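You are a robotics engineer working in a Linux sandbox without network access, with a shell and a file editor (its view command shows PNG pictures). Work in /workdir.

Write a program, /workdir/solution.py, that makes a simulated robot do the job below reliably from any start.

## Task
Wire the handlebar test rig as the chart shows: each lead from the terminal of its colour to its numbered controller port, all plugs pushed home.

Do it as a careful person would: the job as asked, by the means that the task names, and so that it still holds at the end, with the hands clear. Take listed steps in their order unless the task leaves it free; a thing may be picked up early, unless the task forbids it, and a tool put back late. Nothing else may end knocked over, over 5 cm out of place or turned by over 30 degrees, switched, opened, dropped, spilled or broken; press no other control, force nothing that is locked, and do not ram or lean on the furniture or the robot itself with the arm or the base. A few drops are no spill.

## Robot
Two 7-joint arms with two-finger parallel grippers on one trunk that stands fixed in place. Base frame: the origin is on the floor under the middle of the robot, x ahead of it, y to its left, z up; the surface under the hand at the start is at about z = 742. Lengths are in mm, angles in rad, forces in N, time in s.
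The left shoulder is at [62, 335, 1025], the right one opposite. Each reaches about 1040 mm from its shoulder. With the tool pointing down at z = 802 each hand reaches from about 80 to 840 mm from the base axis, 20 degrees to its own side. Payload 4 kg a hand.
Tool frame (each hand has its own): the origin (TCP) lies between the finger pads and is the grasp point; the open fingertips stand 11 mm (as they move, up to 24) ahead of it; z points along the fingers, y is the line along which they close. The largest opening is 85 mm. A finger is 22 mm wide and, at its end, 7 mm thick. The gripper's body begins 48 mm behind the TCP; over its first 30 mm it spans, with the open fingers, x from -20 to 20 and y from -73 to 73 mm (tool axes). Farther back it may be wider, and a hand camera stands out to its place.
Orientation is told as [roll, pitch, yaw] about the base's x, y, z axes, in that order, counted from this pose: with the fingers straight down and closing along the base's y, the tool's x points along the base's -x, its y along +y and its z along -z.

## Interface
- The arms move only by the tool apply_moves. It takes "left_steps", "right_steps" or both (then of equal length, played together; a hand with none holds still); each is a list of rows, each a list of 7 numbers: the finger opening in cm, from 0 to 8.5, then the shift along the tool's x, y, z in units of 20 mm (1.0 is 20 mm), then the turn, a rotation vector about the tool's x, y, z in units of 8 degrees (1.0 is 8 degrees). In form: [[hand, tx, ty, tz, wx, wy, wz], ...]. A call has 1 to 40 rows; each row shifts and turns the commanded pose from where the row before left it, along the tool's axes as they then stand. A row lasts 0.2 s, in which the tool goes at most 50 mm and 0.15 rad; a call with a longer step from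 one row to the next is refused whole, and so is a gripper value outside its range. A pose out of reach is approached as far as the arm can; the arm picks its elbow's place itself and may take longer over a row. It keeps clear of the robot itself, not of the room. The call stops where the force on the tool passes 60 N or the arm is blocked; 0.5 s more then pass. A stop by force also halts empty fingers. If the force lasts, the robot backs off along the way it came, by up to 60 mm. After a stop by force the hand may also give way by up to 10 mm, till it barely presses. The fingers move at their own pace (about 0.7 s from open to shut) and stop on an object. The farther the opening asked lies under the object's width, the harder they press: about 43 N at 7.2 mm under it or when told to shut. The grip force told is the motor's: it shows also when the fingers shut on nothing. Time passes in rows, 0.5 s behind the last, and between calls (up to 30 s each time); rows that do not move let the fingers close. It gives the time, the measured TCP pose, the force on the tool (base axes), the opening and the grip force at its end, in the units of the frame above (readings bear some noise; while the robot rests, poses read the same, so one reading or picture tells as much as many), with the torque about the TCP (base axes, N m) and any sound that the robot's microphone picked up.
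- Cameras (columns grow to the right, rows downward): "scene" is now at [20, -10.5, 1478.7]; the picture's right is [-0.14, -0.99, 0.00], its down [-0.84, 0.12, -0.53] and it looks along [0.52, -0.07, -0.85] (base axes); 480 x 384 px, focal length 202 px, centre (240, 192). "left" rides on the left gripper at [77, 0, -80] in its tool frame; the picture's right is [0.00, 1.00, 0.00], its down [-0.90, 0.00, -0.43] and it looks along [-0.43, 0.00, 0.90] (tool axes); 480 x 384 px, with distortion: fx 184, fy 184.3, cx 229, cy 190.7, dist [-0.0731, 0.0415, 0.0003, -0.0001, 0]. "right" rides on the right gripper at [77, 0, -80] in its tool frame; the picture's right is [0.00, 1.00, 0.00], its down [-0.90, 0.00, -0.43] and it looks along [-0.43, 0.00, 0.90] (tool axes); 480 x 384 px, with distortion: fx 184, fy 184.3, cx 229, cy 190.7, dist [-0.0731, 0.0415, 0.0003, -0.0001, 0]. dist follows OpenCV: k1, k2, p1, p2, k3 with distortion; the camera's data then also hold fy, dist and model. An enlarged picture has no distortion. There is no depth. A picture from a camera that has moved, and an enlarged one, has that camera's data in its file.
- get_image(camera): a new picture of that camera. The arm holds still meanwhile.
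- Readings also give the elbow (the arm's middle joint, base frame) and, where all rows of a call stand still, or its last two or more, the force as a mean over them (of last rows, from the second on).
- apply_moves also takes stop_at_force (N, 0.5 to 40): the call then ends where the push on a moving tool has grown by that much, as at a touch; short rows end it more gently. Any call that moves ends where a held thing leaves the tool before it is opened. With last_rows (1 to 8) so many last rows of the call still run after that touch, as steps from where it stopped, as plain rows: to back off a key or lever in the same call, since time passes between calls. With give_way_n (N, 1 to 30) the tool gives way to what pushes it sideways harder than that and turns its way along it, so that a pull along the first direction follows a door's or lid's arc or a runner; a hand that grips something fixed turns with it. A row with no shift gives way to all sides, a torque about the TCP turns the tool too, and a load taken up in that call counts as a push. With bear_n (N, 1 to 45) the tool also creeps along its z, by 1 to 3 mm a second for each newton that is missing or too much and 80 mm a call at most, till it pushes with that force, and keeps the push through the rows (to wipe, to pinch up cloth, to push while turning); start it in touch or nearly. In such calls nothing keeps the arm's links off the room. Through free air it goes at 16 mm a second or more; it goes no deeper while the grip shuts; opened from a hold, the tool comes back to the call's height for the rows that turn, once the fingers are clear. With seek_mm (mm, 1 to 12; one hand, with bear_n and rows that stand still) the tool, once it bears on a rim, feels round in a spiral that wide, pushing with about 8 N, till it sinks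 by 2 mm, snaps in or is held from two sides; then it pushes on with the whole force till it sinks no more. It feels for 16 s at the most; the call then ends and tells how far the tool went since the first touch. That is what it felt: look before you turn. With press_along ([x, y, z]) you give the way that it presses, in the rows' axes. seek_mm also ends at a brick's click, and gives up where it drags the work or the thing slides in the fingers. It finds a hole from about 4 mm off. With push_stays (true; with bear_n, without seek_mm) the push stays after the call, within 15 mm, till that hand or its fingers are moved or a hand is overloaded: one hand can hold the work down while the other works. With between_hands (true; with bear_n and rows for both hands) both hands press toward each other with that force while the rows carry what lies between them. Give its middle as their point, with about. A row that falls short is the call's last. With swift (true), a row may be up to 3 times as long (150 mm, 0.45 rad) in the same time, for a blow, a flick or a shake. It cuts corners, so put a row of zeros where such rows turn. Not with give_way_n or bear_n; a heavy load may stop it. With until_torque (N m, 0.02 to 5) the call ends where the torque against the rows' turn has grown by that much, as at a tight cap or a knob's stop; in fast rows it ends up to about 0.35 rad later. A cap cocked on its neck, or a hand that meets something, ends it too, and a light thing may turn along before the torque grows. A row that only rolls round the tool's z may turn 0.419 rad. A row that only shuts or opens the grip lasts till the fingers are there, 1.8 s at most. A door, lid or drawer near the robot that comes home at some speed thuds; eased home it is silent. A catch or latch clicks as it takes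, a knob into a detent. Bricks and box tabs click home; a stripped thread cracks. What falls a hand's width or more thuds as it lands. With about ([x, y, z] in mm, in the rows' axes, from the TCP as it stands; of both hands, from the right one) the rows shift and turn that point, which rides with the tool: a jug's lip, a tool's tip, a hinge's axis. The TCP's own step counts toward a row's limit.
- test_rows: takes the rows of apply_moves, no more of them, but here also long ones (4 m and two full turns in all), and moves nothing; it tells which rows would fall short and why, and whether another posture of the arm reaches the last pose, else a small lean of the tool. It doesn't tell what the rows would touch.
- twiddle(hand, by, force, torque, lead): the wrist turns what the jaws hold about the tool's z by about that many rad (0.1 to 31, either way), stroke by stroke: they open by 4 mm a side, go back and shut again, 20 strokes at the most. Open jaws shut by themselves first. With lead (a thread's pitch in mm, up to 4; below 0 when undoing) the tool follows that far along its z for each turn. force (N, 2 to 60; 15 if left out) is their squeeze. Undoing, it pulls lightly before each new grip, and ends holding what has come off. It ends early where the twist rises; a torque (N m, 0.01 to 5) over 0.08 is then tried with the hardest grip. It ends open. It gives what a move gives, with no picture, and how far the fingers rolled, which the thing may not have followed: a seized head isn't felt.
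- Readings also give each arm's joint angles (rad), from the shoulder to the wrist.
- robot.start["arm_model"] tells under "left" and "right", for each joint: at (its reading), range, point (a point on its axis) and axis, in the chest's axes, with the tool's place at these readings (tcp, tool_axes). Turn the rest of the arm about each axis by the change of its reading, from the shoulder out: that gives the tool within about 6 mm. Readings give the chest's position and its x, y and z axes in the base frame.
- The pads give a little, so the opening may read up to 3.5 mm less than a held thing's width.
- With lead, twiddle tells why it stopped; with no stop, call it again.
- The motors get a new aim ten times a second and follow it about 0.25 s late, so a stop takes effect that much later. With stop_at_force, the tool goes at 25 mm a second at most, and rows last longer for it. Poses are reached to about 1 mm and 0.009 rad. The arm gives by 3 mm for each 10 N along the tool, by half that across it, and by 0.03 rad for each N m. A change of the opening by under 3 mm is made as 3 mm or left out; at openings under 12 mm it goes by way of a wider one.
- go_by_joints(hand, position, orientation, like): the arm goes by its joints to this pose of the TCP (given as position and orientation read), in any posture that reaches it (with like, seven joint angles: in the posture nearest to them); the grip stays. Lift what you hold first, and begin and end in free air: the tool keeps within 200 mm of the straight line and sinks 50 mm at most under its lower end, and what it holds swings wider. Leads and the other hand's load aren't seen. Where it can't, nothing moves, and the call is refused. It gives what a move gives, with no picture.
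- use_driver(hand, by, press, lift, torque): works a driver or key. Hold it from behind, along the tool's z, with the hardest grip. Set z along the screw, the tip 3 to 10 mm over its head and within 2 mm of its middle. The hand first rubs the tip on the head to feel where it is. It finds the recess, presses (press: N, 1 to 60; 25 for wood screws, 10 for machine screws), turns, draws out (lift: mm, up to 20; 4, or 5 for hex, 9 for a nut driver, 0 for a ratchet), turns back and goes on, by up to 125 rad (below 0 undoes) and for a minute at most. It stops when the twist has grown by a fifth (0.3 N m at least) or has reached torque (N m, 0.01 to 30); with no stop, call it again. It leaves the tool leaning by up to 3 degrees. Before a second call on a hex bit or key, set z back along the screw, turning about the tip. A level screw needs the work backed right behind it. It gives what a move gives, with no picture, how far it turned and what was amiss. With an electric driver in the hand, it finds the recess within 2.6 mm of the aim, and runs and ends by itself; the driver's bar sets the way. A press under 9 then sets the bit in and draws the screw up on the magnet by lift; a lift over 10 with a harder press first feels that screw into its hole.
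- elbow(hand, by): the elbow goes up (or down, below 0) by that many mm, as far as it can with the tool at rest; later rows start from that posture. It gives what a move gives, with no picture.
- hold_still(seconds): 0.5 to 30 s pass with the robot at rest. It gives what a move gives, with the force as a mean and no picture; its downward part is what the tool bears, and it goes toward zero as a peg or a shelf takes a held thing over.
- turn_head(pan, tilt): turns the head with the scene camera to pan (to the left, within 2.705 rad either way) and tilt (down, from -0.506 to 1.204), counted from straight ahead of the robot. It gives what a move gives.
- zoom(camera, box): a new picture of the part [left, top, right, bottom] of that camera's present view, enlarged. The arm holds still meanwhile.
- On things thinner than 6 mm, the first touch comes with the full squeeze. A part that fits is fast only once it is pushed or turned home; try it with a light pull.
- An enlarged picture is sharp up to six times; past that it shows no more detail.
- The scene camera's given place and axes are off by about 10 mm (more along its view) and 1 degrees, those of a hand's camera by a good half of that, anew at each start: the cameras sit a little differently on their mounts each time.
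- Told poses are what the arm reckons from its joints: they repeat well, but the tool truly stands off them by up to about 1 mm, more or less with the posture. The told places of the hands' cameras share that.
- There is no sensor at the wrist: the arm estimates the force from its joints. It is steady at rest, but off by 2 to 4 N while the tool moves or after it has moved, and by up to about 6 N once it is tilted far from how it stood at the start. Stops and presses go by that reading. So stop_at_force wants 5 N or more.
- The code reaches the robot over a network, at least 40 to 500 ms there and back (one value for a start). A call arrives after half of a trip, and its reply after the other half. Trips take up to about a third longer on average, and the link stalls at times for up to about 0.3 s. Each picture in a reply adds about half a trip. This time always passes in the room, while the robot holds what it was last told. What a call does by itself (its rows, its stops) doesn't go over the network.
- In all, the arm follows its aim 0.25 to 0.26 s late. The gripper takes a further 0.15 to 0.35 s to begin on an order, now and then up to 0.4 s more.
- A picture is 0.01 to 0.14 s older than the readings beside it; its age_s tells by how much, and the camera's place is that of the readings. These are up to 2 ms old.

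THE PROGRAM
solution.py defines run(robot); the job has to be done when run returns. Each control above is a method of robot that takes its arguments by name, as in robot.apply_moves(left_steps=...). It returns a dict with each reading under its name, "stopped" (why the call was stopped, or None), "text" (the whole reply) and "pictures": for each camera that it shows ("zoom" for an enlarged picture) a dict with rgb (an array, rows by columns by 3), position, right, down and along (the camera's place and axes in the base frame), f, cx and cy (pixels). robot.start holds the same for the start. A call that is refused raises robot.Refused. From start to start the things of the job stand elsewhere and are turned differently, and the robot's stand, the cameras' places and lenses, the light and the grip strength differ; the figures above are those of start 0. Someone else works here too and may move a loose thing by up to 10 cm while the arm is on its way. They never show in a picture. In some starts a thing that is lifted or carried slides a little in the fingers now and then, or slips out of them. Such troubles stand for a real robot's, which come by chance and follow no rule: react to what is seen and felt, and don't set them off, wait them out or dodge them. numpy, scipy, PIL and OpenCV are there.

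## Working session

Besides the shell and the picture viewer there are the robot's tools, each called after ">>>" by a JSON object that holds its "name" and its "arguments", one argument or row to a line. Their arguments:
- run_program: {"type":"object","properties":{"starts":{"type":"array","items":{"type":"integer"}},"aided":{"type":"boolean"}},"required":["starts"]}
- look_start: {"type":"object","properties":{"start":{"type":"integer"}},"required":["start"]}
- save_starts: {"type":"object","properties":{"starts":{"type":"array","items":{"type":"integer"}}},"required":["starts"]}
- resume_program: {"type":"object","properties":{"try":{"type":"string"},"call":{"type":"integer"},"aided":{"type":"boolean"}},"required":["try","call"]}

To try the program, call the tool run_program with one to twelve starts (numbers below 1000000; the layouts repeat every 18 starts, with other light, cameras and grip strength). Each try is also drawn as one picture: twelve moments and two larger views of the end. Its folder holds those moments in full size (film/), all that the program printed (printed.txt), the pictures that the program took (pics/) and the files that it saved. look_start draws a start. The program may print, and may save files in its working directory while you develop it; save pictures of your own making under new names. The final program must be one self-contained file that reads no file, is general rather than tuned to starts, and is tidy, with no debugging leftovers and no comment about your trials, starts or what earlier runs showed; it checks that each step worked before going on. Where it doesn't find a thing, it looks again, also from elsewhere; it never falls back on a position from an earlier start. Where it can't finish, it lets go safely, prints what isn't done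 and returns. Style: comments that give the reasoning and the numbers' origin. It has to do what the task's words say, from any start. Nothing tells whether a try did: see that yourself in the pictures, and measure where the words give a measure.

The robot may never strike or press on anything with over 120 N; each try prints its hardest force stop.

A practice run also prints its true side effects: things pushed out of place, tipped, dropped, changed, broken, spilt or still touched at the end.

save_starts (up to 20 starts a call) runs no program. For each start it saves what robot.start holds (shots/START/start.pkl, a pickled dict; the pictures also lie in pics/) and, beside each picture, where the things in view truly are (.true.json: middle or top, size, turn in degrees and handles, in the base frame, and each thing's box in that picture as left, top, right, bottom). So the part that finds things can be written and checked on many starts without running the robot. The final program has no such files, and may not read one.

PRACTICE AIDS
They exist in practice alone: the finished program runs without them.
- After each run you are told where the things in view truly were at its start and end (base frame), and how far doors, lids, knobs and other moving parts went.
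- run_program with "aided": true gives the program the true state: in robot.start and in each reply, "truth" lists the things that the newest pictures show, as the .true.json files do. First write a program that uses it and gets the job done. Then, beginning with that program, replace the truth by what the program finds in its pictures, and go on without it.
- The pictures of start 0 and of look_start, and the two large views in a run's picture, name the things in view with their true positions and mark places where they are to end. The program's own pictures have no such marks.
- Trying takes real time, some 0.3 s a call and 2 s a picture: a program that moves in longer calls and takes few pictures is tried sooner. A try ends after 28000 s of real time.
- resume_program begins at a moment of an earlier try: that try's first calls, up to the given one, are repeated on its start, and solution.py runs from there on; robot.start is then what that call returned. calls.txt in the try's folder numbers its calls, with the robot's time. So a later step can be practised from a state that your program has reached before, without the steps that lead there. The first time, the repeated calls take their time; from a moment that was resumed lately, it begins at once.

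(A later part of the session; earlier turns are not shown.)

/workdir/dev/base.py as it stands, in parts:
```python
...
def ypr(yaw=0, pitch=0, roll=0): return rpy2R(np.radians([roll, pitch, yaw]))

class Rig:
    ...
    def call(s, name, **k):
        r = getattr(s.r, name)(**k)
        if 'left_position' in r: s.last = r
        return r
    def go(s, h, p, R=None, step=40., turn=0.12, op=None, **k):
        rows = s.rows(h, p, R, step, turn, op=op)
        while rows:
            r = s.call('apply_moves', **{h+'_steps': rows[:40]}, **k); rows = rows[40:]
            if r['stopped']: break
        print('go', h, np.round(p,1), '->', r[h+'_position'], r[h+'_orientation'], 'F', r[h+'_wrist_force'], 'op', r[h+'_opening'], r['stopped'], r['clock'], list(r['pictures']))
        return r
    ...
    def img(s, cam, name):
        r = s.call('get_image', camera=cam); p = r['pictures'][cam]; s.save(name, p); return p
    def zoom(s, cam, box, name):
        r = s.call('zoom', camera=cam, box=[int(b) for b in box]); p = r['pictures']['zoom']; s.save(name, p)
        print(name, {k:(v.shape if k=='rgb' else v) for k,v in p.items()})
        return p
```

```bash
cd /workdir; ls -R runs/003_start0; cat runs/003_start0/printed.txt | head -30; cat runs/003_start0/calls.txt
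cat > dev/mont.py <<'EOF'
import sys,cv2,numpy as np
out=sys.argv[1]; cols=int(sys.argv[2]); sc=float(sys.argv[3]); fs=sys.argv[4:]
ims=[]
for f in fs:
    im=cv2.imread(f)
    if ims and im.shape!=sh: im=cv2.resize(im,(sh[1],sh[0]))
    sh=im.shape
    im=cv2.resize(im,None,fx=sc,fy=sc,interpolation=cv2.INTER_CUBIC if sc>1 else cv2.INTER_AREA)
    cv2.putText(im,f.split('/')[-1][:-4],(3,14),0,0.5,(255,0,255),1)
    ims.append(im)
while len(ims)%cols: ims.append(np.zeros_like(ims[0]))
cv2.imwrite(out,np.vstack([np.hstack(ims[i:i+cols]) for i in range(0,len(ims),cols)]))
EOF
```

```text
runs/003_start0:
calls.txt
film
film.png
pics
printed.txt
r0.pkl
r0.png
r1.pkl
r1.png
r2.pkl
r2.png
r3.pkl
r3.png
r4.pkl
r4.png
r5.pkl
r5.png
s0.pkl
s0.png
s1.pkl
s1.png
s2.pkl
s2.png
s3.pkl
s3.png
s4.pkl
s4.png
solution.py

runs/003_start0/film:
00_0s.png
01_0s.png
02_3s.png
03_3s.png
04_3s.png
05_3s.png
06_8s.png
07_8s.png
08_8s.png
09_8s.png
10_11s.png
11_11s.png

runs/003_start0/pics:
000_left.json
000_left.png
000_right.json
000_right.png
000_scene.json
000_scene.png
003_scene.json
003_scene.png
004_zoom.json
004_zoom.png
005_zoom.json
005_zoom.png
006_zoom.json
006_zoom.png
007_zoom.json
007_zoom.png
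009_right.json
009_right.png
010_zoom.json
010_zoom.png
013_right.json
013_right.png
014_zoom.json
014_zoom.png
016_right.json
016_right.png
017_zoom.json
017_zoom.png
go left [ 450  350 1050] -> [450.2, 350.6, 1050.0] [-0.004, 0.0, 0.004] F [-3.1, 0.6, 0.5] op 85.2 None 2.1 []
clock: 2.1
left_position: [450.2, 350.6, 1050.0]
left_orientation: [-0.004, 0.0, 0.004]
left_wrist_force: [-3.1, 0.6, 0.5]
left_ft_torque: [-0.04, -0.46, -0.02]
left_opening: 85.2
left_grip_force: 0.1
left_joint angles: [-0.485, 0.25, -0.546, 1.599, 0.129, 1.33, 3.06]
left_elbow: [146.0, 382.1, 1432.9]
right_position: [475.5, -409.0, 1074.9]
right_orientation: [-0.002, -0.002, 0.0]
right_wrist_force: [0.4, -0.2, 0.5]
right_ft_torque: [0.06, 0.03, -0.03]
right_opening: 85.2
right_grip_force: 0.1
right_joint angles: [0.51, 0.363, 1.018, 1.475, -0.307, 1.473, -2.632]
right_elbow: [199.0, -262.1, 1416.1]
left joints allow a turn about the tool's z of: [0.0, -6.283]
chest position: [-0.1, -0.1, 1024.8]
chest axes: [[1.0, 0.0, 0.0], [0.0, 1.0, 0.0], [0.0, 0.0, 1.0]]
head pan, tilt: [-0.136, 1.016]
go right [ 450 -450 1050] -> [449.2, -449.9, 1050.0] [0.0, -0.004, 0.0] F [-0.3, -0.6, 0.0] op 85.2 None 3.1 []
s1 {'position': array([  20. ,  -10.5, 1478.7]), 'right': array([-0.1362, -0.9907,  0.    ]), 'down': array([-0.8416,  0.1157, -0.5276]), 'along': array([ 0.5226, -0.0719, -0.8495]), 'f': 570.1, 'cx': 225.9, 'cy': 429.2, 'age_s': 0.023, 'rgb': (384, 480, 3)}
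s2 {'position': array([  19.9,  -10.5, 1478.7]), 'right': array([-0.1362, -0.9907,  0.    ]), 'down': array([-0.8416,  0.1157, -0.5276]), 'along': array([ 0.5227, -0.0719, -0.8495]), 'f': 1211.5, 'cx': 480.0, 'cy': 432.0, 'age_s': 0.013, 'rgb': (384, 480, 3)}
s3 {'position': array([  20.1,  -10.5, 1478.7]), 'right': array([-0.1362, -0.9907,  0.    ]), 'down': array([-0.8416,  0.1157, -0.5275]), 'along': array([ 0.5226, -0.0719, -0.8495]), 'f': 1211.5, 'cx': 150.0, 'cy': 462.0, 'age_s': 0.026, 'rgb': (384, 480, 3)}
s4 {'position': array([  19.9,  -10.5, 1478.7]), 'right': array([-0.1362, -0.9907,  0.    ]), 'down': array([-0.8416,  0.1157, -0.5276]), 'along': array([ 0.5227, -0.0719, -0.8495]), 'f': 1211.5, 'cx': -90.0, 'cy': 462.0, 'age_s': 0.039, 'rgb': (384, 480, 3)}
go right [ 560 -130  900] -> [559.8, -129.5, 899.8] [-0.002, -0.349, 0.002] F [-0.2, -1.4, -0.8] op 85.2 None 6.2 []
r1 {'position': array([ 460.1, -129.8,  948.7]), 'right': array([-1.7e-03,  1.0e+00, -6.0e-04]), 'down': array([0.7011, 0.0016, 0.7131]), 'along': array([ 0.7131,  0.0009, -0.7011]), 'f': 356.5, 'cx': 217.7, 'cy': 181.4, 'age_s': 0.017, 'rgb': (384, 480, 3)}
go right [ 600 -130  820] -> [600.2, -130.3, 819.9] [0.004, -0.607, -0.001] F [-0.3, 0.9, 0.8] op 85.2 None 8.3 []
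1 2.1 s apply_moves
2 3.1 s apply_moves
3 3.1 s get_image
4 3.2 s zoom
5 3.3 s zoom
6 3.4 s zoom
7 3.5 s zoom
8 6.2 s apply_moves
9 6.3 s get_image
10 6.4 s zoom
11 8.3 s apply_moves
12 8.4 s get_image
13 8.5 s zoom
14 10.7 s apply_moves
15 10.8 s get_image
16 10.9 s zoom
```

```bash
cd /workdir/runs/003_start0; python3 ../../dev/mont.py ../../v/a.png 2 1.5 s1.png s2.png s3.png s4.png; python3 ../../dev/mont.py ../../v/b.png 3 1.2 r0.png r2.png r4.png r1.png r3.png r5.png
```

```text
(no output)
```

View /workdir/v/a.png

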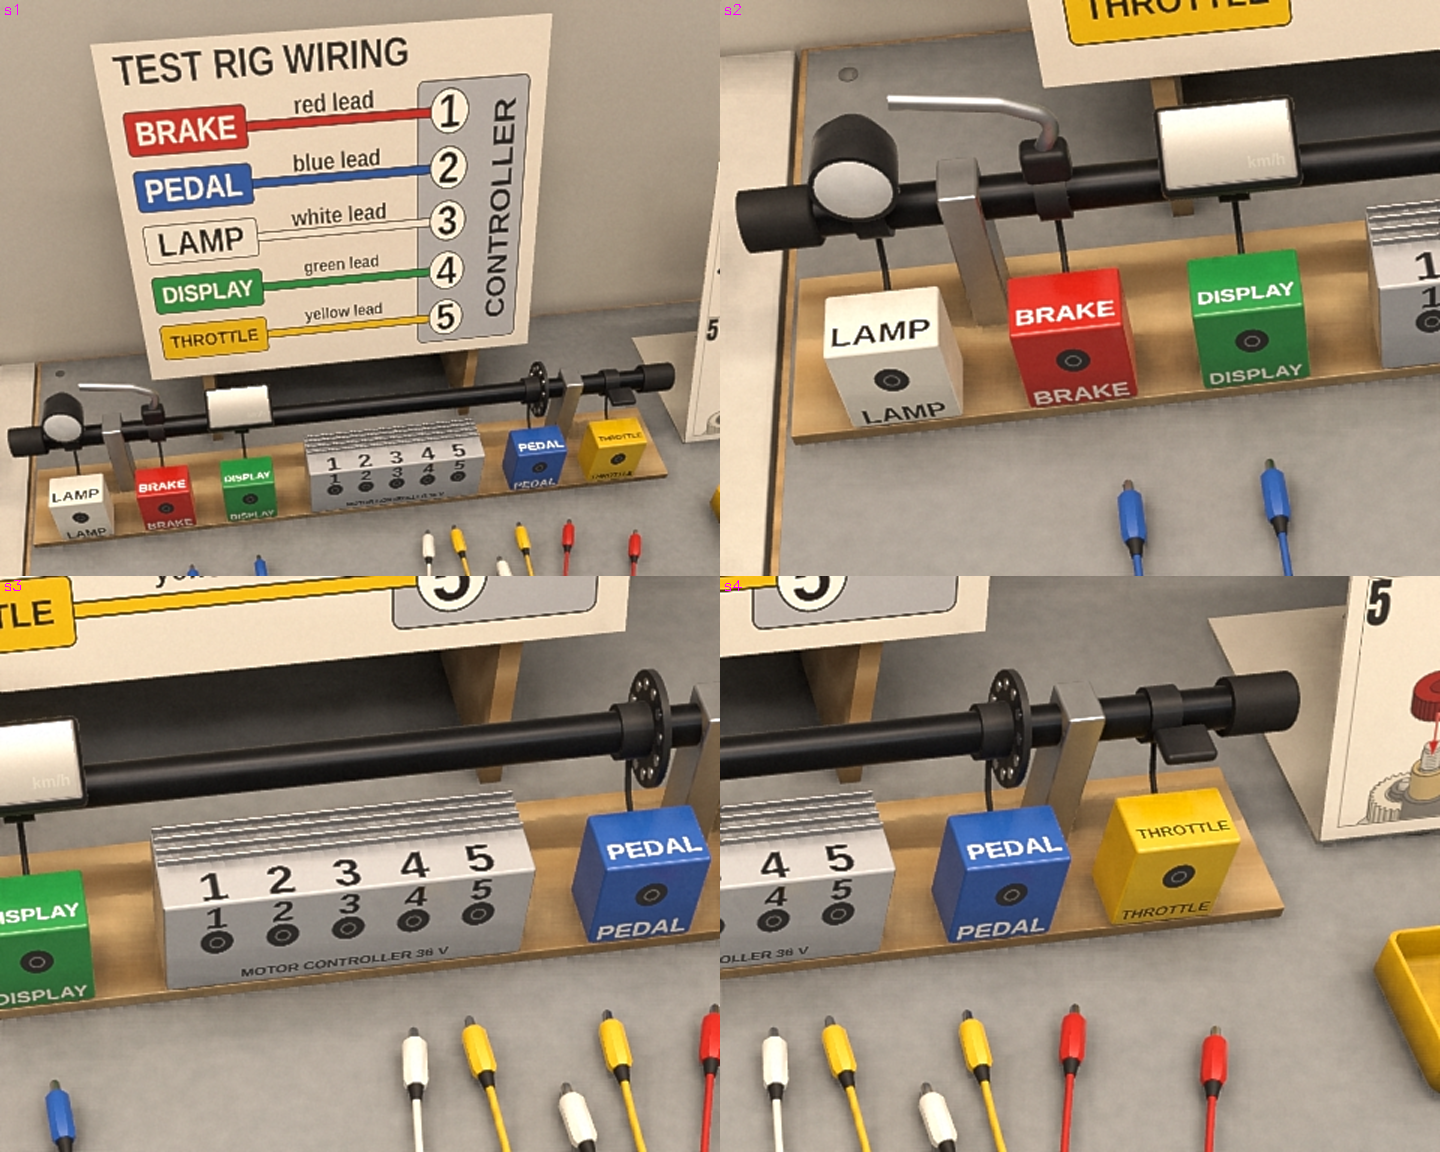

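View /workdir/v/b.png

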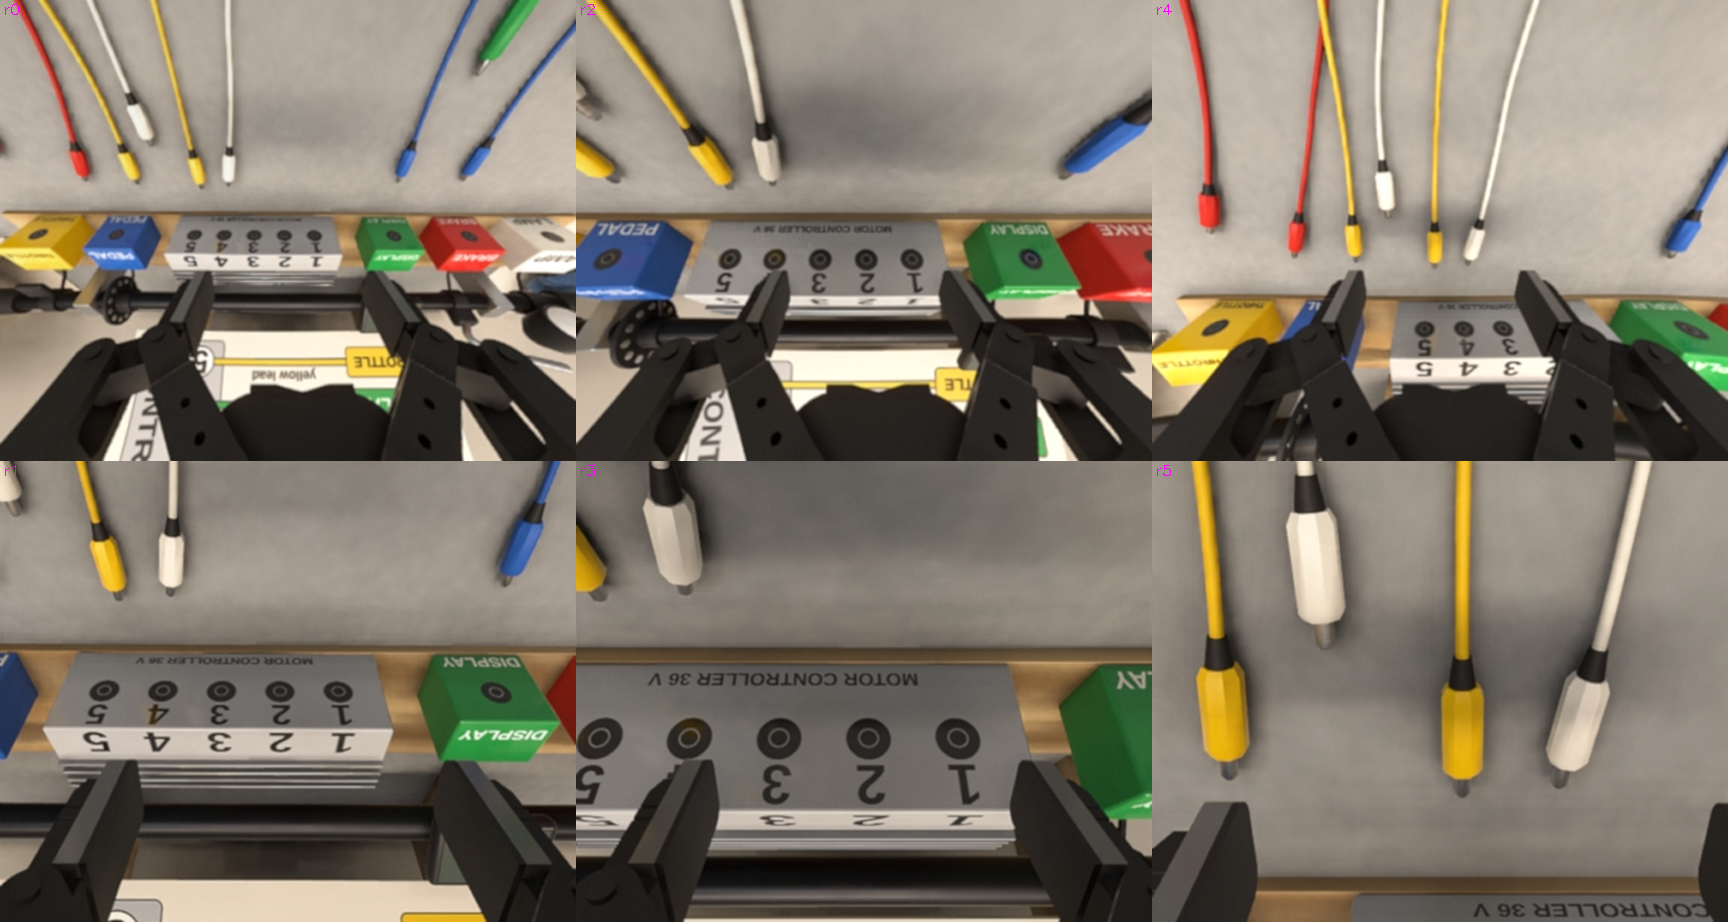

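```bash
cd /workdir; cat > dev/cam.py <<'EOF'
import numpy as np, cv2, pickle
def load(f): return pickle.load(open(f,'rb'))
def axes(p): return np.array([p['right'],p['down'],p['along']],float)
def K(p): return np.array([[p['f'],0,p['cx']],[0,p.get('fy',p['f']),p['cy']],[0,0,1.]])
def ray(p,uv):
    n=cv2.undistortPoints(np.array(uv,float).reshape(-1,1,2),K(p),np.array(p.get('dist',np.zeros(5)),float)).reshape(-1,2)
    d=np.c_[n,np.ones(len(n))]@axes(p); d/=np.linalg.norm(d,axis=1)[:,None]
    return d[0] if np.ndim(uv)==1 else d
def proj(p,X):
    c=(np.atleast_2d(X)-p['position'])@axes(p).T
    uv=cv2.projectPoints(c,np.zeros(3),np.zeros(3),K(p),np.array(p.get('dist',np.zeros(5)),float))[0].reshape(-1,2)
    return uv[0] if np.ndim(X)==1 else uv
def tri(obs):
    A=np.zeros((3,3));b=np.zeros(3)
    for p,uv in obs:
        d=ray(p,uv);M=np.eye(3)-np.outer(d,d);A+=M;b+=M@p['position']
    X=np.linalg.solve(A,b)
    return X,[np.round(proj(p,X)-uv,1) for p,uv in obs]
def onplane(p,uv,k,v):
    d=ray(p,uv); return p['position']+d*(v-p['position'][k])/d[k]
EOF
python3 -c "
import sys;sys.path.insert(0,'dev')
from cam import *
np.set_printoptions(precision=1,suppress=True)
P={n:load(f'runs/003_start0/{n}.pkl') for n in 's1 s2 s3 s4 r0 r1 r2 r3 r4 r5'.split()}
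B=lambda c,r,x,y:np.array([(x-576*c)/1.2,(y-461*r)/1.2])
A=lambda c,r,x,y:np.array([(x-720*c)/1.5,(y-576*r)/1.5])
r1=[(338,691),(279,691),(221,691),(162,690),(104,690)]
r3=[(958,738),(869,738),(779,738),(690,738),(600,738)]
s3=[(217,942),(283,935),(348,927),(413,920),(478,913)]
for a,b,c in zip(r1,r3,s3):
    print(tri([(P['r1'],B(0,1,*a)),(P['r3'],B(1,1,*b))]), tri([(P['r1'],B(0,1,*a)),(P['r3'],B(1,1,*b)),(P['s3'],A(0,1,*c))])[0])
X=665
for n,uv in [('s2',A(1,0,891,380)),('s2',A(1,0,1073,360)),('s2',A(1,0,1251,341)),('s3',A(0,1,37,961)),('s3',A(0,1,217,942)),('s3',A(0,1,348,927)),('s3',A(0,1,478,913)),('s4',A(1,1,1011,895)),('s4',A(1,1,1179,875))]:
    print(n,onplane(P[n],uv,2,790))
print('disc',tri([(P['r0'],B(0,0,120,300)),(P['s4'],A(1,1,1008,728)),(P['r2'],B(1,0,642,333))]))
print('lamp',tri([(P['r0'],B(0,0,550,322)),(P['s2'],A(1,0,851,188))]))
print('ctl top corner',tri([(P['r1'],B(0,1,392,728)),(P['s3'],A(0,1,164,908))]))
print('ctl bot corner',tri([(P['r1'],B(0,1,374,655)),(P['s3'],A(0,1,168,989))]))
print('green top',tri([(P['r1'],B(0,1,442,719)),(P['s3'],A(0,1,92,924))]))
for uv in [(1462,795),(1462,779),(1462,686),(1462,658),(1441,730),(1483,730)]: print(onplane(P['r5'],B(2,1,*uv),2,748))
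"
```

```text
(array([638.7, -85.8, 782.9]), [array([ 0.1, -0. ]), array([-0.1,  0. ])]) [636.1 -88.3 786. ]
(array([ 638.8, -119. ,  782.7]), [array([ 0.7, -0.1]), array([-1. ,  0.1])]) [ 637.7 -121.2  784.8]
(array([ 639.6, -152.2,  782.2]), [array([0.6, 0.1]), array([-0.9, -0.1])]) [ 642.5 -154.9  781.4]
(array([ 639.3, -185.5,  782.1]), [array([1.2, 0.4]), array([-1.9, -0.4])]) [ 646.6 -190.1  778.1]
(array([ 640. , -219.1,  781.6]), [array([1. , 0.5]), array([-1.7, -0.5])]) [ 649.  -225.8  776.2]
s2 [633.9 177.2 790. ]
s2 [634.6  88.3 790. ]
s2 [634.9  -0.  790. ]
s3 [635.6  -0.6 790. ]
s3 [635.8 -91.1 790. ]
s3 [ 636.8 -158.   790. ]
s3 [ 637.1 -225.1  790. ]
s4 [ 637.1 -315.3  790. ]
s4 [ 638.8 -404.7  790. ]
disc (array([ 718. , -327.7,  824.7]), [array([-1.8,  1.6]), array([-0.5,  2.1]), array([ 2.3, -1.2])])
lamp (array([710.2, 183.2, 847.2]), [array([ 0.5, -1.2]), array([ 0.5, -2.4])])
ctl top corner (array([634.8, -64.1, 815.7]), [array([-1.8,  4.2]), array([-1.1,  3.7])])
ctl bot corner (array([627.1, -64.7, 766.7]), [array([-0.2,  1.6]), array([0.1, 1.4])])
green top (array([646.5, -29.4, 798.7]), [array([-0.7,  2.1]), array([-0.3,  1.9])])
[ 598.1 -212.   748. ]
[ 592.3 -212.1  748. ]
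[ 561.4 -212.6  748. ]
[ 552.9 -212.7  748. ]
[ 575.5 -218.4  748. ]
[ 575.5 -206.3  748. ]
```

```bash
cd /workdir; python3 -c "
import json,pickle
for s in range(18):
    T={}
    for c in ('scene','left','right'):
        for t in json.load(open(f'shots/{s}/pics/000_{c}.true.json'))['things']:
            T[(t['name'],tuple(t['centre']))]=t
    o=[]
    for (n,c),t in sorted(T.items()):
        if 'plug' in n: o.append('%s(%d,%d,%d|%d)'%(n[0],*c,t['yaw']+90))
        elif 'tray' in n: o.append('TRAY(%d,%d,%d|%d)'%(*c,t['yaw']+90))
    print(s,' '.join(o))
    d=pickle.load(open(f'shots/{s}/start.pkl','rb'))
    print('     ',d['left_joint angles'],d['right_joint angles'])
"
```

```text
0 b(562,69,748|2) b(565,-3,748|2) g(467,21,748|-1) g(467,93,748|-1) r(542,-409,748|-21) r(566,-341,748|-19) TRAY(552,-569,756|0) w(526,-260,748|2) w(573,-186,748|-10) y(569,-291,748|-3) y(575,-220,748|1)
      [0.354, 0.391, -0.333, 1.23, 0.124, 1.539, 2.471] [0.51, 0.361, 1.018, 1.475, -0.307, 1.471, -2.634]
1 b(588,234,748|12) b(602,163,748|12) g(520,226,748|9) g(532,155,748|10) r(517,-239,748|-14) r(531,-168,748|-14) TRAY(602,-419,756|0) w(631,90,748|6) w(639,18,748|6) y(591,-113,748|21) y(617,-180,748|21)
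      [-0.618, 0.463, -1.176, 1.447, 0.426, 1.511, 2.595] [-0.094, 0.55, -0.742, 1.36, 0.368, 1.372, 2.496]
2 b(469,118,748|4) b(474,46,748|4) g(568,187,748|-1) g(569,259,748|-1) r(559,-333,748|-10) r(570,-263,748|-5) TRAY(552,-469,756|0) w(537,-6,748|27) w(570,-70,748|27) y(548,-122,748|21) y(572,-188,748|16)
      [-0.225, 0.503, -0.829, 1.381, 0.367, 1.417, 2.543] [-0.265, 0.511, -0.881, 1.403, 0.393, 1.408, 2.525]
3 b(559,41,748|28) b(592,-23,748|27) g(516,201,748|1) g(517,129,748|1) r(502,-410,748|-12) r(517,-339,748|-10) TRAY(552,-569,756|0) w(550,-109,748|22) w(576,-175,748|19) y(534,-243,748|1) y(555,-306,748|1)
      [0.693, 0.332, -0.12, 1.435, 0.042, 1.379, 2.332] [0.487, 0.337, 0.998, 1.48, -0.283, 1.475, -2.628]
4 b(472,62,748|-22) b(499,129,748|-22) g(449,206,748|-23) g(477,272,748|-23) r(574,-268,748|12) r(589,-339,748|12) w(543,-48,748|-32) w(581,13,748|-32) y(538,-172,748|-23) y(566,-106,748|-23)
      [0.112, 0.346, -0.553, 1.379, 0.18, 1.468, 2.485] [-0.703, 0.435, -1.511, 1.496, 0.435, 1.613, 2.36]
5 b(548,167,748|35) b(588,108,748|34) g(547,222,748|-18) g(570,290,748|-18) r(588,-353,748|-5) r(588,-280,748|-9) TRAY(552,-469,756|0) w(546,3,748|4) w(548,-69,748|0) y(536,-136,748|37) y(578,-195,748|35)
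      [0.14, 0.335, -0.515, 1.335, 0.162, 1.513, 2.501] [-0.398, 0.499, -0.993, 1.449, 0.417, 1.417, 2.539]
6 b(491,153,748|-15) b(505,219,748|-9) g(494,289,748|-16) g(514,359,748|-16) r(476,-185,748|-8) r(485,-114,748|-4) TRAY(552,-369,756|0) w(543,29,748|-24) w(572,94,748|-24) y(560,-45,748|7) y(589,-112,748|16)
      [-0.354, 0.243, -0.531, 1.58, 0.126, 1.353, 2.95] [-0.091, 0.323, -0.735, 1.466, 0.216, 1.435, 2.494]
7 b(533,72,748|-6) b(541,143,748|-6) g(478,258,748|3) g(483,186,748|3) r(564,-228,748|11) r(578,-298,748|11) TRAY(552,-469,756|0) w(519,-85,748|-19) w(542,-17,748|-19) y(570,-193,748|-3) y(574,-121,748|-3)
      [0.164, 0.349, -0.506, 1.328, 0.166, 1.506, 2.485] [-0.29, 0.489, -0.892, 1.381, 0.377, 1.447, 2.553]
8 b(582,109,748|-4) b(587,181,748|-4) g(426,252,748|32) g(465,191,748|32) r(572,-234,748|14) r(589,-304,748|14) w(568,-75,748|-15) w(587,-5,748|-15) y(578,-189,748|1) y(578,-117,748|1)
      [0.136, 0.337, -0.48, 1.494, 0.157, 1.347, 2.513] [-0.766, 0.3, -1.358, 1.566, 0.295, 1.51, 2.541]
9 b(545,172,748|2) b(548,100,748|2) g(570,204,748|-7) g(579,275,748|-7) r(530,-244,748|30) r(566,-306,748|30) w(536,8,748|15) w(554,-62,748|15) y(551,-122,748|23) y(580,-188,748|23)
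      [-0.12, 0.26, -0.675, 1.499, 0.164, 1.438, 2.583] [-0.141, 0.332, -0.787, 1.515, 0.237, 1.395, 2.485]
10 b(531,126,748|22) b(549,59,748|18) g(488,220,748|-30) g(524,282,748|-30) r(523,-252,748|17) r(545,-321,748|17) w(568,-50,748|0) w(573,20,748|5) y(519,-134,748|16) y(539,-203,748|16)
      [0.218, 0.332, -0.428, 1.244, 0.136, 1.593, 2.52] [-0.499, 0.377, -1.251, 1.449, 0.358, 1.569, 2.41]
11 b(453,6,748|-8) b(465,71,748|-12) g(535,111,748|-3) g(539,183,748|-3) r(531,-270,748|2) r(533,-342,748|2) TRAY(552,-469,756|0) w(500,-71,748|-34) w(540,-11,748|-34) y(522,-133,748|8) y(531,-205,748|8)
      [-0.323, 0.614, -1.086, 1.405, 0.541, 1.438, 2.388] [-0.26, 0.548, -0.963, 1.33, 0.443, 1.485, 2.473]
12 b(569,-1,748|-13) b(584,72,748|-8) g(522,196,748|19) g(539,134,748|14) r(593,-448,748|-1) r(595,-376,748|-1) TRAY(602,-569,756|0) w(586,-169,748|-5) w(592,-98,748|-5) y(581,-295,748|-2) y(584,-223,748|-2)
      [0.12, 0.375, -0.56, 1.449, 0.199, 1.375, 2.452] [0.375, 0.522, 0.983, 1.47, -0.436, 1.379, -2.515]
13 b(499,71,748|-8) b(509,143,748|-8) g(534,226,748|-17) g(555,295,748|-17) r(557,-373,748|-10) r(569,-302,748|-10) TRAY(552,-469,756|0) w(555,-70,748|-9) w(567,1,748|-9) y(587,-189,748|-3) y(591,-117,748|-3)
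      [-0.239, 0.511, -0.841, 1.421, 0.38, 1.377, 2.531] [-0.648, 0.567, -1.286, 1.553, 0.548, 1.431, 2.466]
14 b(527,-54,748|-14) b(543,16,748|-13) g(550,224,748|21) g(575,156,748|20) r(543,-351,748|-20) r(567,-283,748|-20) TRAY(602,-519,756|0) w(642,-76,748|-4) w(647,-4,748|-4) y(561,-202,748|-11) y(574,-131,748|-11)
      [-0.002, 0.358, -0.677, 1.475, 0.225, 1.388, 2.456] [-0.723, 0.6, -1.477, 1.45, 0.599, 1.616, 2.438]
15 b(562,146,748|8) b(573,75,748|9) g(455,185,748|30) g(490,120,748|29) r(500,-244,748|18) r(524,-312,748|20) TRAY(552,-469,756|0) w(551,-2,748|6) w(558,-74,748|6) y(559,-155,748|21) y(565,-231,748|27)
      [-0.267, 0.396, -1.054, 1.405, 0.342, 1.534, 2.377] [-0.485, 0.522, -1.115, 1.463, 0.471, 1.443, 2.508]
16 b(480,97,748|-31) b(507,167,748|-25) g(543,322,748|13) g(561,253,748|5) r(557,-269,748|-17) r(578,-200,748|-17) TRAY(552,-419,756|0) w(560,-30,748|-12) w(575,41,748|-12) y(536,-63,748|1) y(537,-135,748|1)
      [-0.126, 0.323, -0.445, 1.419, 0.14, 1.429, 2.824] [-0.122, 0.337, -0.773, 1.515, 0.239, 1.384, 2.475]
17 b(492,131,748|0) b(493,200,748|3) g(469,321,748|36) g(515,264,748|35) r(528,-308,748|-5) r(535,-236,748|-5) w(546,24,748|-19) w(570,92,748|-19) y(495,-108,748|-22) y(521,-41,748|-22)
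      [-0.424, 0.405, -0.824, 1.597, 0.307, 1.274, 2.693] [-0.065, 0.342, -0.721, 1.497, 0.227, 1.384, 2.473]
```

```bash
cd /workdir; cat > dev/e2.py <<'EOF'
def run(robot):
    g = Rig(robot)
    g.go('left', [450, 350, 1050], ypr())
    g.go('right', [500, -155, 950], ypr())
    g.go('right', [500, -155, 950], ypr(), op=1.2)
    g.call('hold_still', seconds=1)
    S=np.array([640,-157,786.])
    k=0
    for (p,R) in [([580,-157,850],ypr(0,-20)),([600,-157,810],ypr(0,-20)),([590,-157,810],ypr(0,0)),([570,-157,810],ypr(0,-35)),
                  ([580,-187,820],ypr(30,-15)),([580,-127,820],ypr(-30,-15)),([580,-157,830],ypr(0,-15,25)),([580,-157,830],ypr(0,-15,-25)),
                  ([580,-360,820],ypr(0,-15)),([580,20,820],ypr(0,-15))]:
        g.go('right',p,R)
        pic=g.img('right',f'c{k}')
        c=pic['position']; d=np.array([640,p[1] if k>7 else -157,786.])-c
        u=pic['cx']+pic['f']*(d@pic['right'])/(d@pic['along']); v=pic['cy']+pic['f']*(d@pic['down'])/(d@pic['along'])
        g.zoom('right',[u-100,v-80,u+100,v+80],f'z{k}')
        if k==1: g.zoom('right',[u-40,v-32,u+40,v+32],f'zz{k}')
        k+=1
    g.go('right',[500,-100,820],ypr())
    g.zoom('right',[180,170,280,250],'f0')
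    g.go('right',[500,-100,820],ypr(),op=0)
    g.call('hold_still', seconds=1)
    g.zoom('right',[180,170,280,250],'f1')
    g.go('right',[500,-100,820],ypr(),op=3)
    g.call('hold_still', seconds=1)
    g.zoom('right',[180,170,280,250],'f2')
    g.go('left',[560,60,860],ypr(-90,-30))
    g.img('left','l0')
EOF
cat dev/base.py dev/e2.py > solution.py; sed -i 's/        print(name, {k.*//' solution.py dev/base.py
```

```text
(no output)
```

>>> {"name": "run_program", "arguments": {
  "starts": [0]
}}

```text
start 0: the program ran to its end; ended at 40 s after 45 calls; force stops 0; side effects: none; picture: runs/004_start0/film.png
truly, at the start (base frame, mm): white rig lead middle [424.0, -204.0, 745.0]; white lead plug middle [573.0, -186.0, 748.0], turned -100.0 degrees; white lead plug middle [526.0, -260.0, 748.0], turned -88.0 degrees; red rig lead middle [432.0, -333.0, 746.0]; red lead plug middle [566.0, -341.0, 748.0], turned -109.0 degrees; red lead plug middle [542.0, -409.0, 748.0], turned -111.0 degrees; green rig lead middle [339.0, 58.0, 744.0]; green lead plug middle [467.0, 93.0, 748.0], turned -91.0 degrees; green lead plug middle [467.0, 21.0, 748.0], turned -91.0 degrees; blue rig lead middle [435.0, 28.0, 745.0]; blue lead plug middle [562.0, 69.0, 748.0], turned -88.0 degrees; blue lead plug middle [565.0, -3.0, 748.0], turned -88.0 degrees; yellow rig lead middle [444.0, -253.0, 746.0]; yellow lead plug middle [575.0, -220.0, 748.0], turned -89.0 degrees; yellow lead plug middle [569.0, -291.0, 748.0], turned -93.0 degrees; scrap tray middle [552.0, -569.0, 756.0], turned -90.0 degrees
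truly, at the end (base frame, mm): white rig lead middle [424.0, -204.0, 745.0]; white lead plug middle [573.0, -186.0, 748.0], turned -100.0 degrees; white lead plug middle [526.0, -260.0, 748.0], turned -88.0 degrees; red rig lead middle [432.0, -333.0, 746.0]; red lead plug middle [566.0, -341.0, 748.0], turned -109.0 degrees; red lead plug middle [542.0, -409.0, 748.0], turned -111.0 degrees; green rig lead middle [339.0, 58.0, 744.0]; green lead plug middle [467.0, 93.0, 748.0], turned -91.0 degrees; green lead plug middle [467.0, 21.0, 748.0], turned -91.0 degrees; blue rig lead middle [435.0, 28.0, 745.0]; blue lead plug middle [562.0, 69.0, 748.0], turned -88.0 degrees; blue lead plug middle [565.0, -3.0, 748.0], turned -88.0 degrees; yellow rig lead middle [444.0, -253.0, 746.0]; yellow lead plug middle [575.0, -220.0, 748.0], turned -89.0 degrees; yellow lead plug middle [569.0, -291.0, 748.0], turned -93.0 degrees; folded blue t-shirt middle [407.0, 414.0, 769.0], turned -89.0 degrees
go left [ 450  350 1050] -> [450.2, 350.6, 1050.0] [-0.004, 0.0, 0.004] F [-3.1, 0.6, 0.5] op 85.2 None 2.1 []
go right [ 500 -155  950] -> [500.2, -154.0, 949.8] [-0.004, -0.002, 0.002] F [0.6, 0.2, -0.6] op 85.2 None 4.5 []
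go right [ 500 -155  950] -> [499.8, -155.8, 950.2] [0.007, -0.003, 0.0] F [0.7, -1.1, -1.7] op 11.6 None 5.8 []
go right [ 580 -157  850] -> [579.7, -157.1, 849.4] [-0.001, -0.34, -0.005] F [0.5, 0.6, -0.8] op 11.6 None 8.7 []
go right [ 600 -157  810] -> [599.9, -157.1, 809.7] [-0.003, -0.349, 0.004] F [-0.1, -1.0, 0.2] op 11.6 None 9.8 []
go right [ 590 -157  810] -> [590.5, -157.1, 810.8] [0.0, -0.007, 0.002] F [-0.1, 0.6, -1.1] op 11.6 None 11.4 []
go right [ 570 -157  810] -> [570.0, -157.4, 810.4] [0.001, -0.613, -0.007] F [0.4, -0.2, -0.8] op 11.6 None 14.0 []
go right [ 580 -187  820] -> [579.6, -187.0, 819.6] [0.003, -0.257, 0.524] F [0.4, -0.2, -1.4] op 11.6 None 16.0 []
go right [ 580 -127  820] -> [580.3, -131.2, 819.7] [0.0, -0.264, -0.422] F [-0.2, 0.3, -0.2] op 11.6 None 19.1 []
go right [ 580 -157  830] -> [579.6, -157.9, 829.9] [0.438, -0.26, -0.005] F [0.1, 0.6, -0.2] op 11.6 None 21.0 []
go right [ 580 -157  830] -> [580.2, -156.6, 829.8] [-0.442, -0.268, 0.003] F [0.2, 0.1, 0.3] op 11.6 None 23.4 []
go right [ 580 -360  820] -> [579.8, -360.0, 819.0] [0.009, -0.26, 0.002] F [-0.3, 0.1, 0.6] op 11.6 None 25.3 []
go right [580  20 820] -> [581.6, 19.9, 818.9] [-0.002, -0.257, -0.002] F [0.0, 0.2, 0.0] op 11.6 None 28.1 []
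go right [ 500 -100  820] -> [499.8, -99.8, 820.4] [0.007, -0.002, 0.002] F [0.6, -0.3, 0.6] op 11.6 None 29.6 []
go right [ 500 -100  820] -> [500.4, -100.1, 819.5] [-0.005, 0.002, 0.002] F [0.2, -0.4, -0.5] op 0.0 None 31.0 []
go right [ 500 -100  820] -> [500.3, -99.9, 820.7] [-0.006, 0.002, -0.007] F [-0.1, 0.5, -1.3] op 30.0 None 33.9 []
go left [560  60 860] -> [535.7, 119.5, 898.1] [-0.077, -0.424, -1.227] F [-0.2, 0.9, -1.0] op 85.2 None 39.5 []
```

```bash
cd /workdir/runs/004_start0; python3 ../../dev/mont.py ../../v/a.png 4 0.9 c0.png c1.png c2.png c3.png z0.png z1.png z2.png z4.png z6.png z8.png z9.png l0.png; python3 ../../dev/mont.py ../../v/b.png 2 1.3 zz1.png f0.png f1.png f2.png; ls film
```

```text
00_0s.png
01_6s.png
02_6s.png
03_11s.png
04_19s.png
05_19s.png
06_25s.png
07_25s.png
08_31s.png
09_40s.png
10_40s.png
11_40s.png
```

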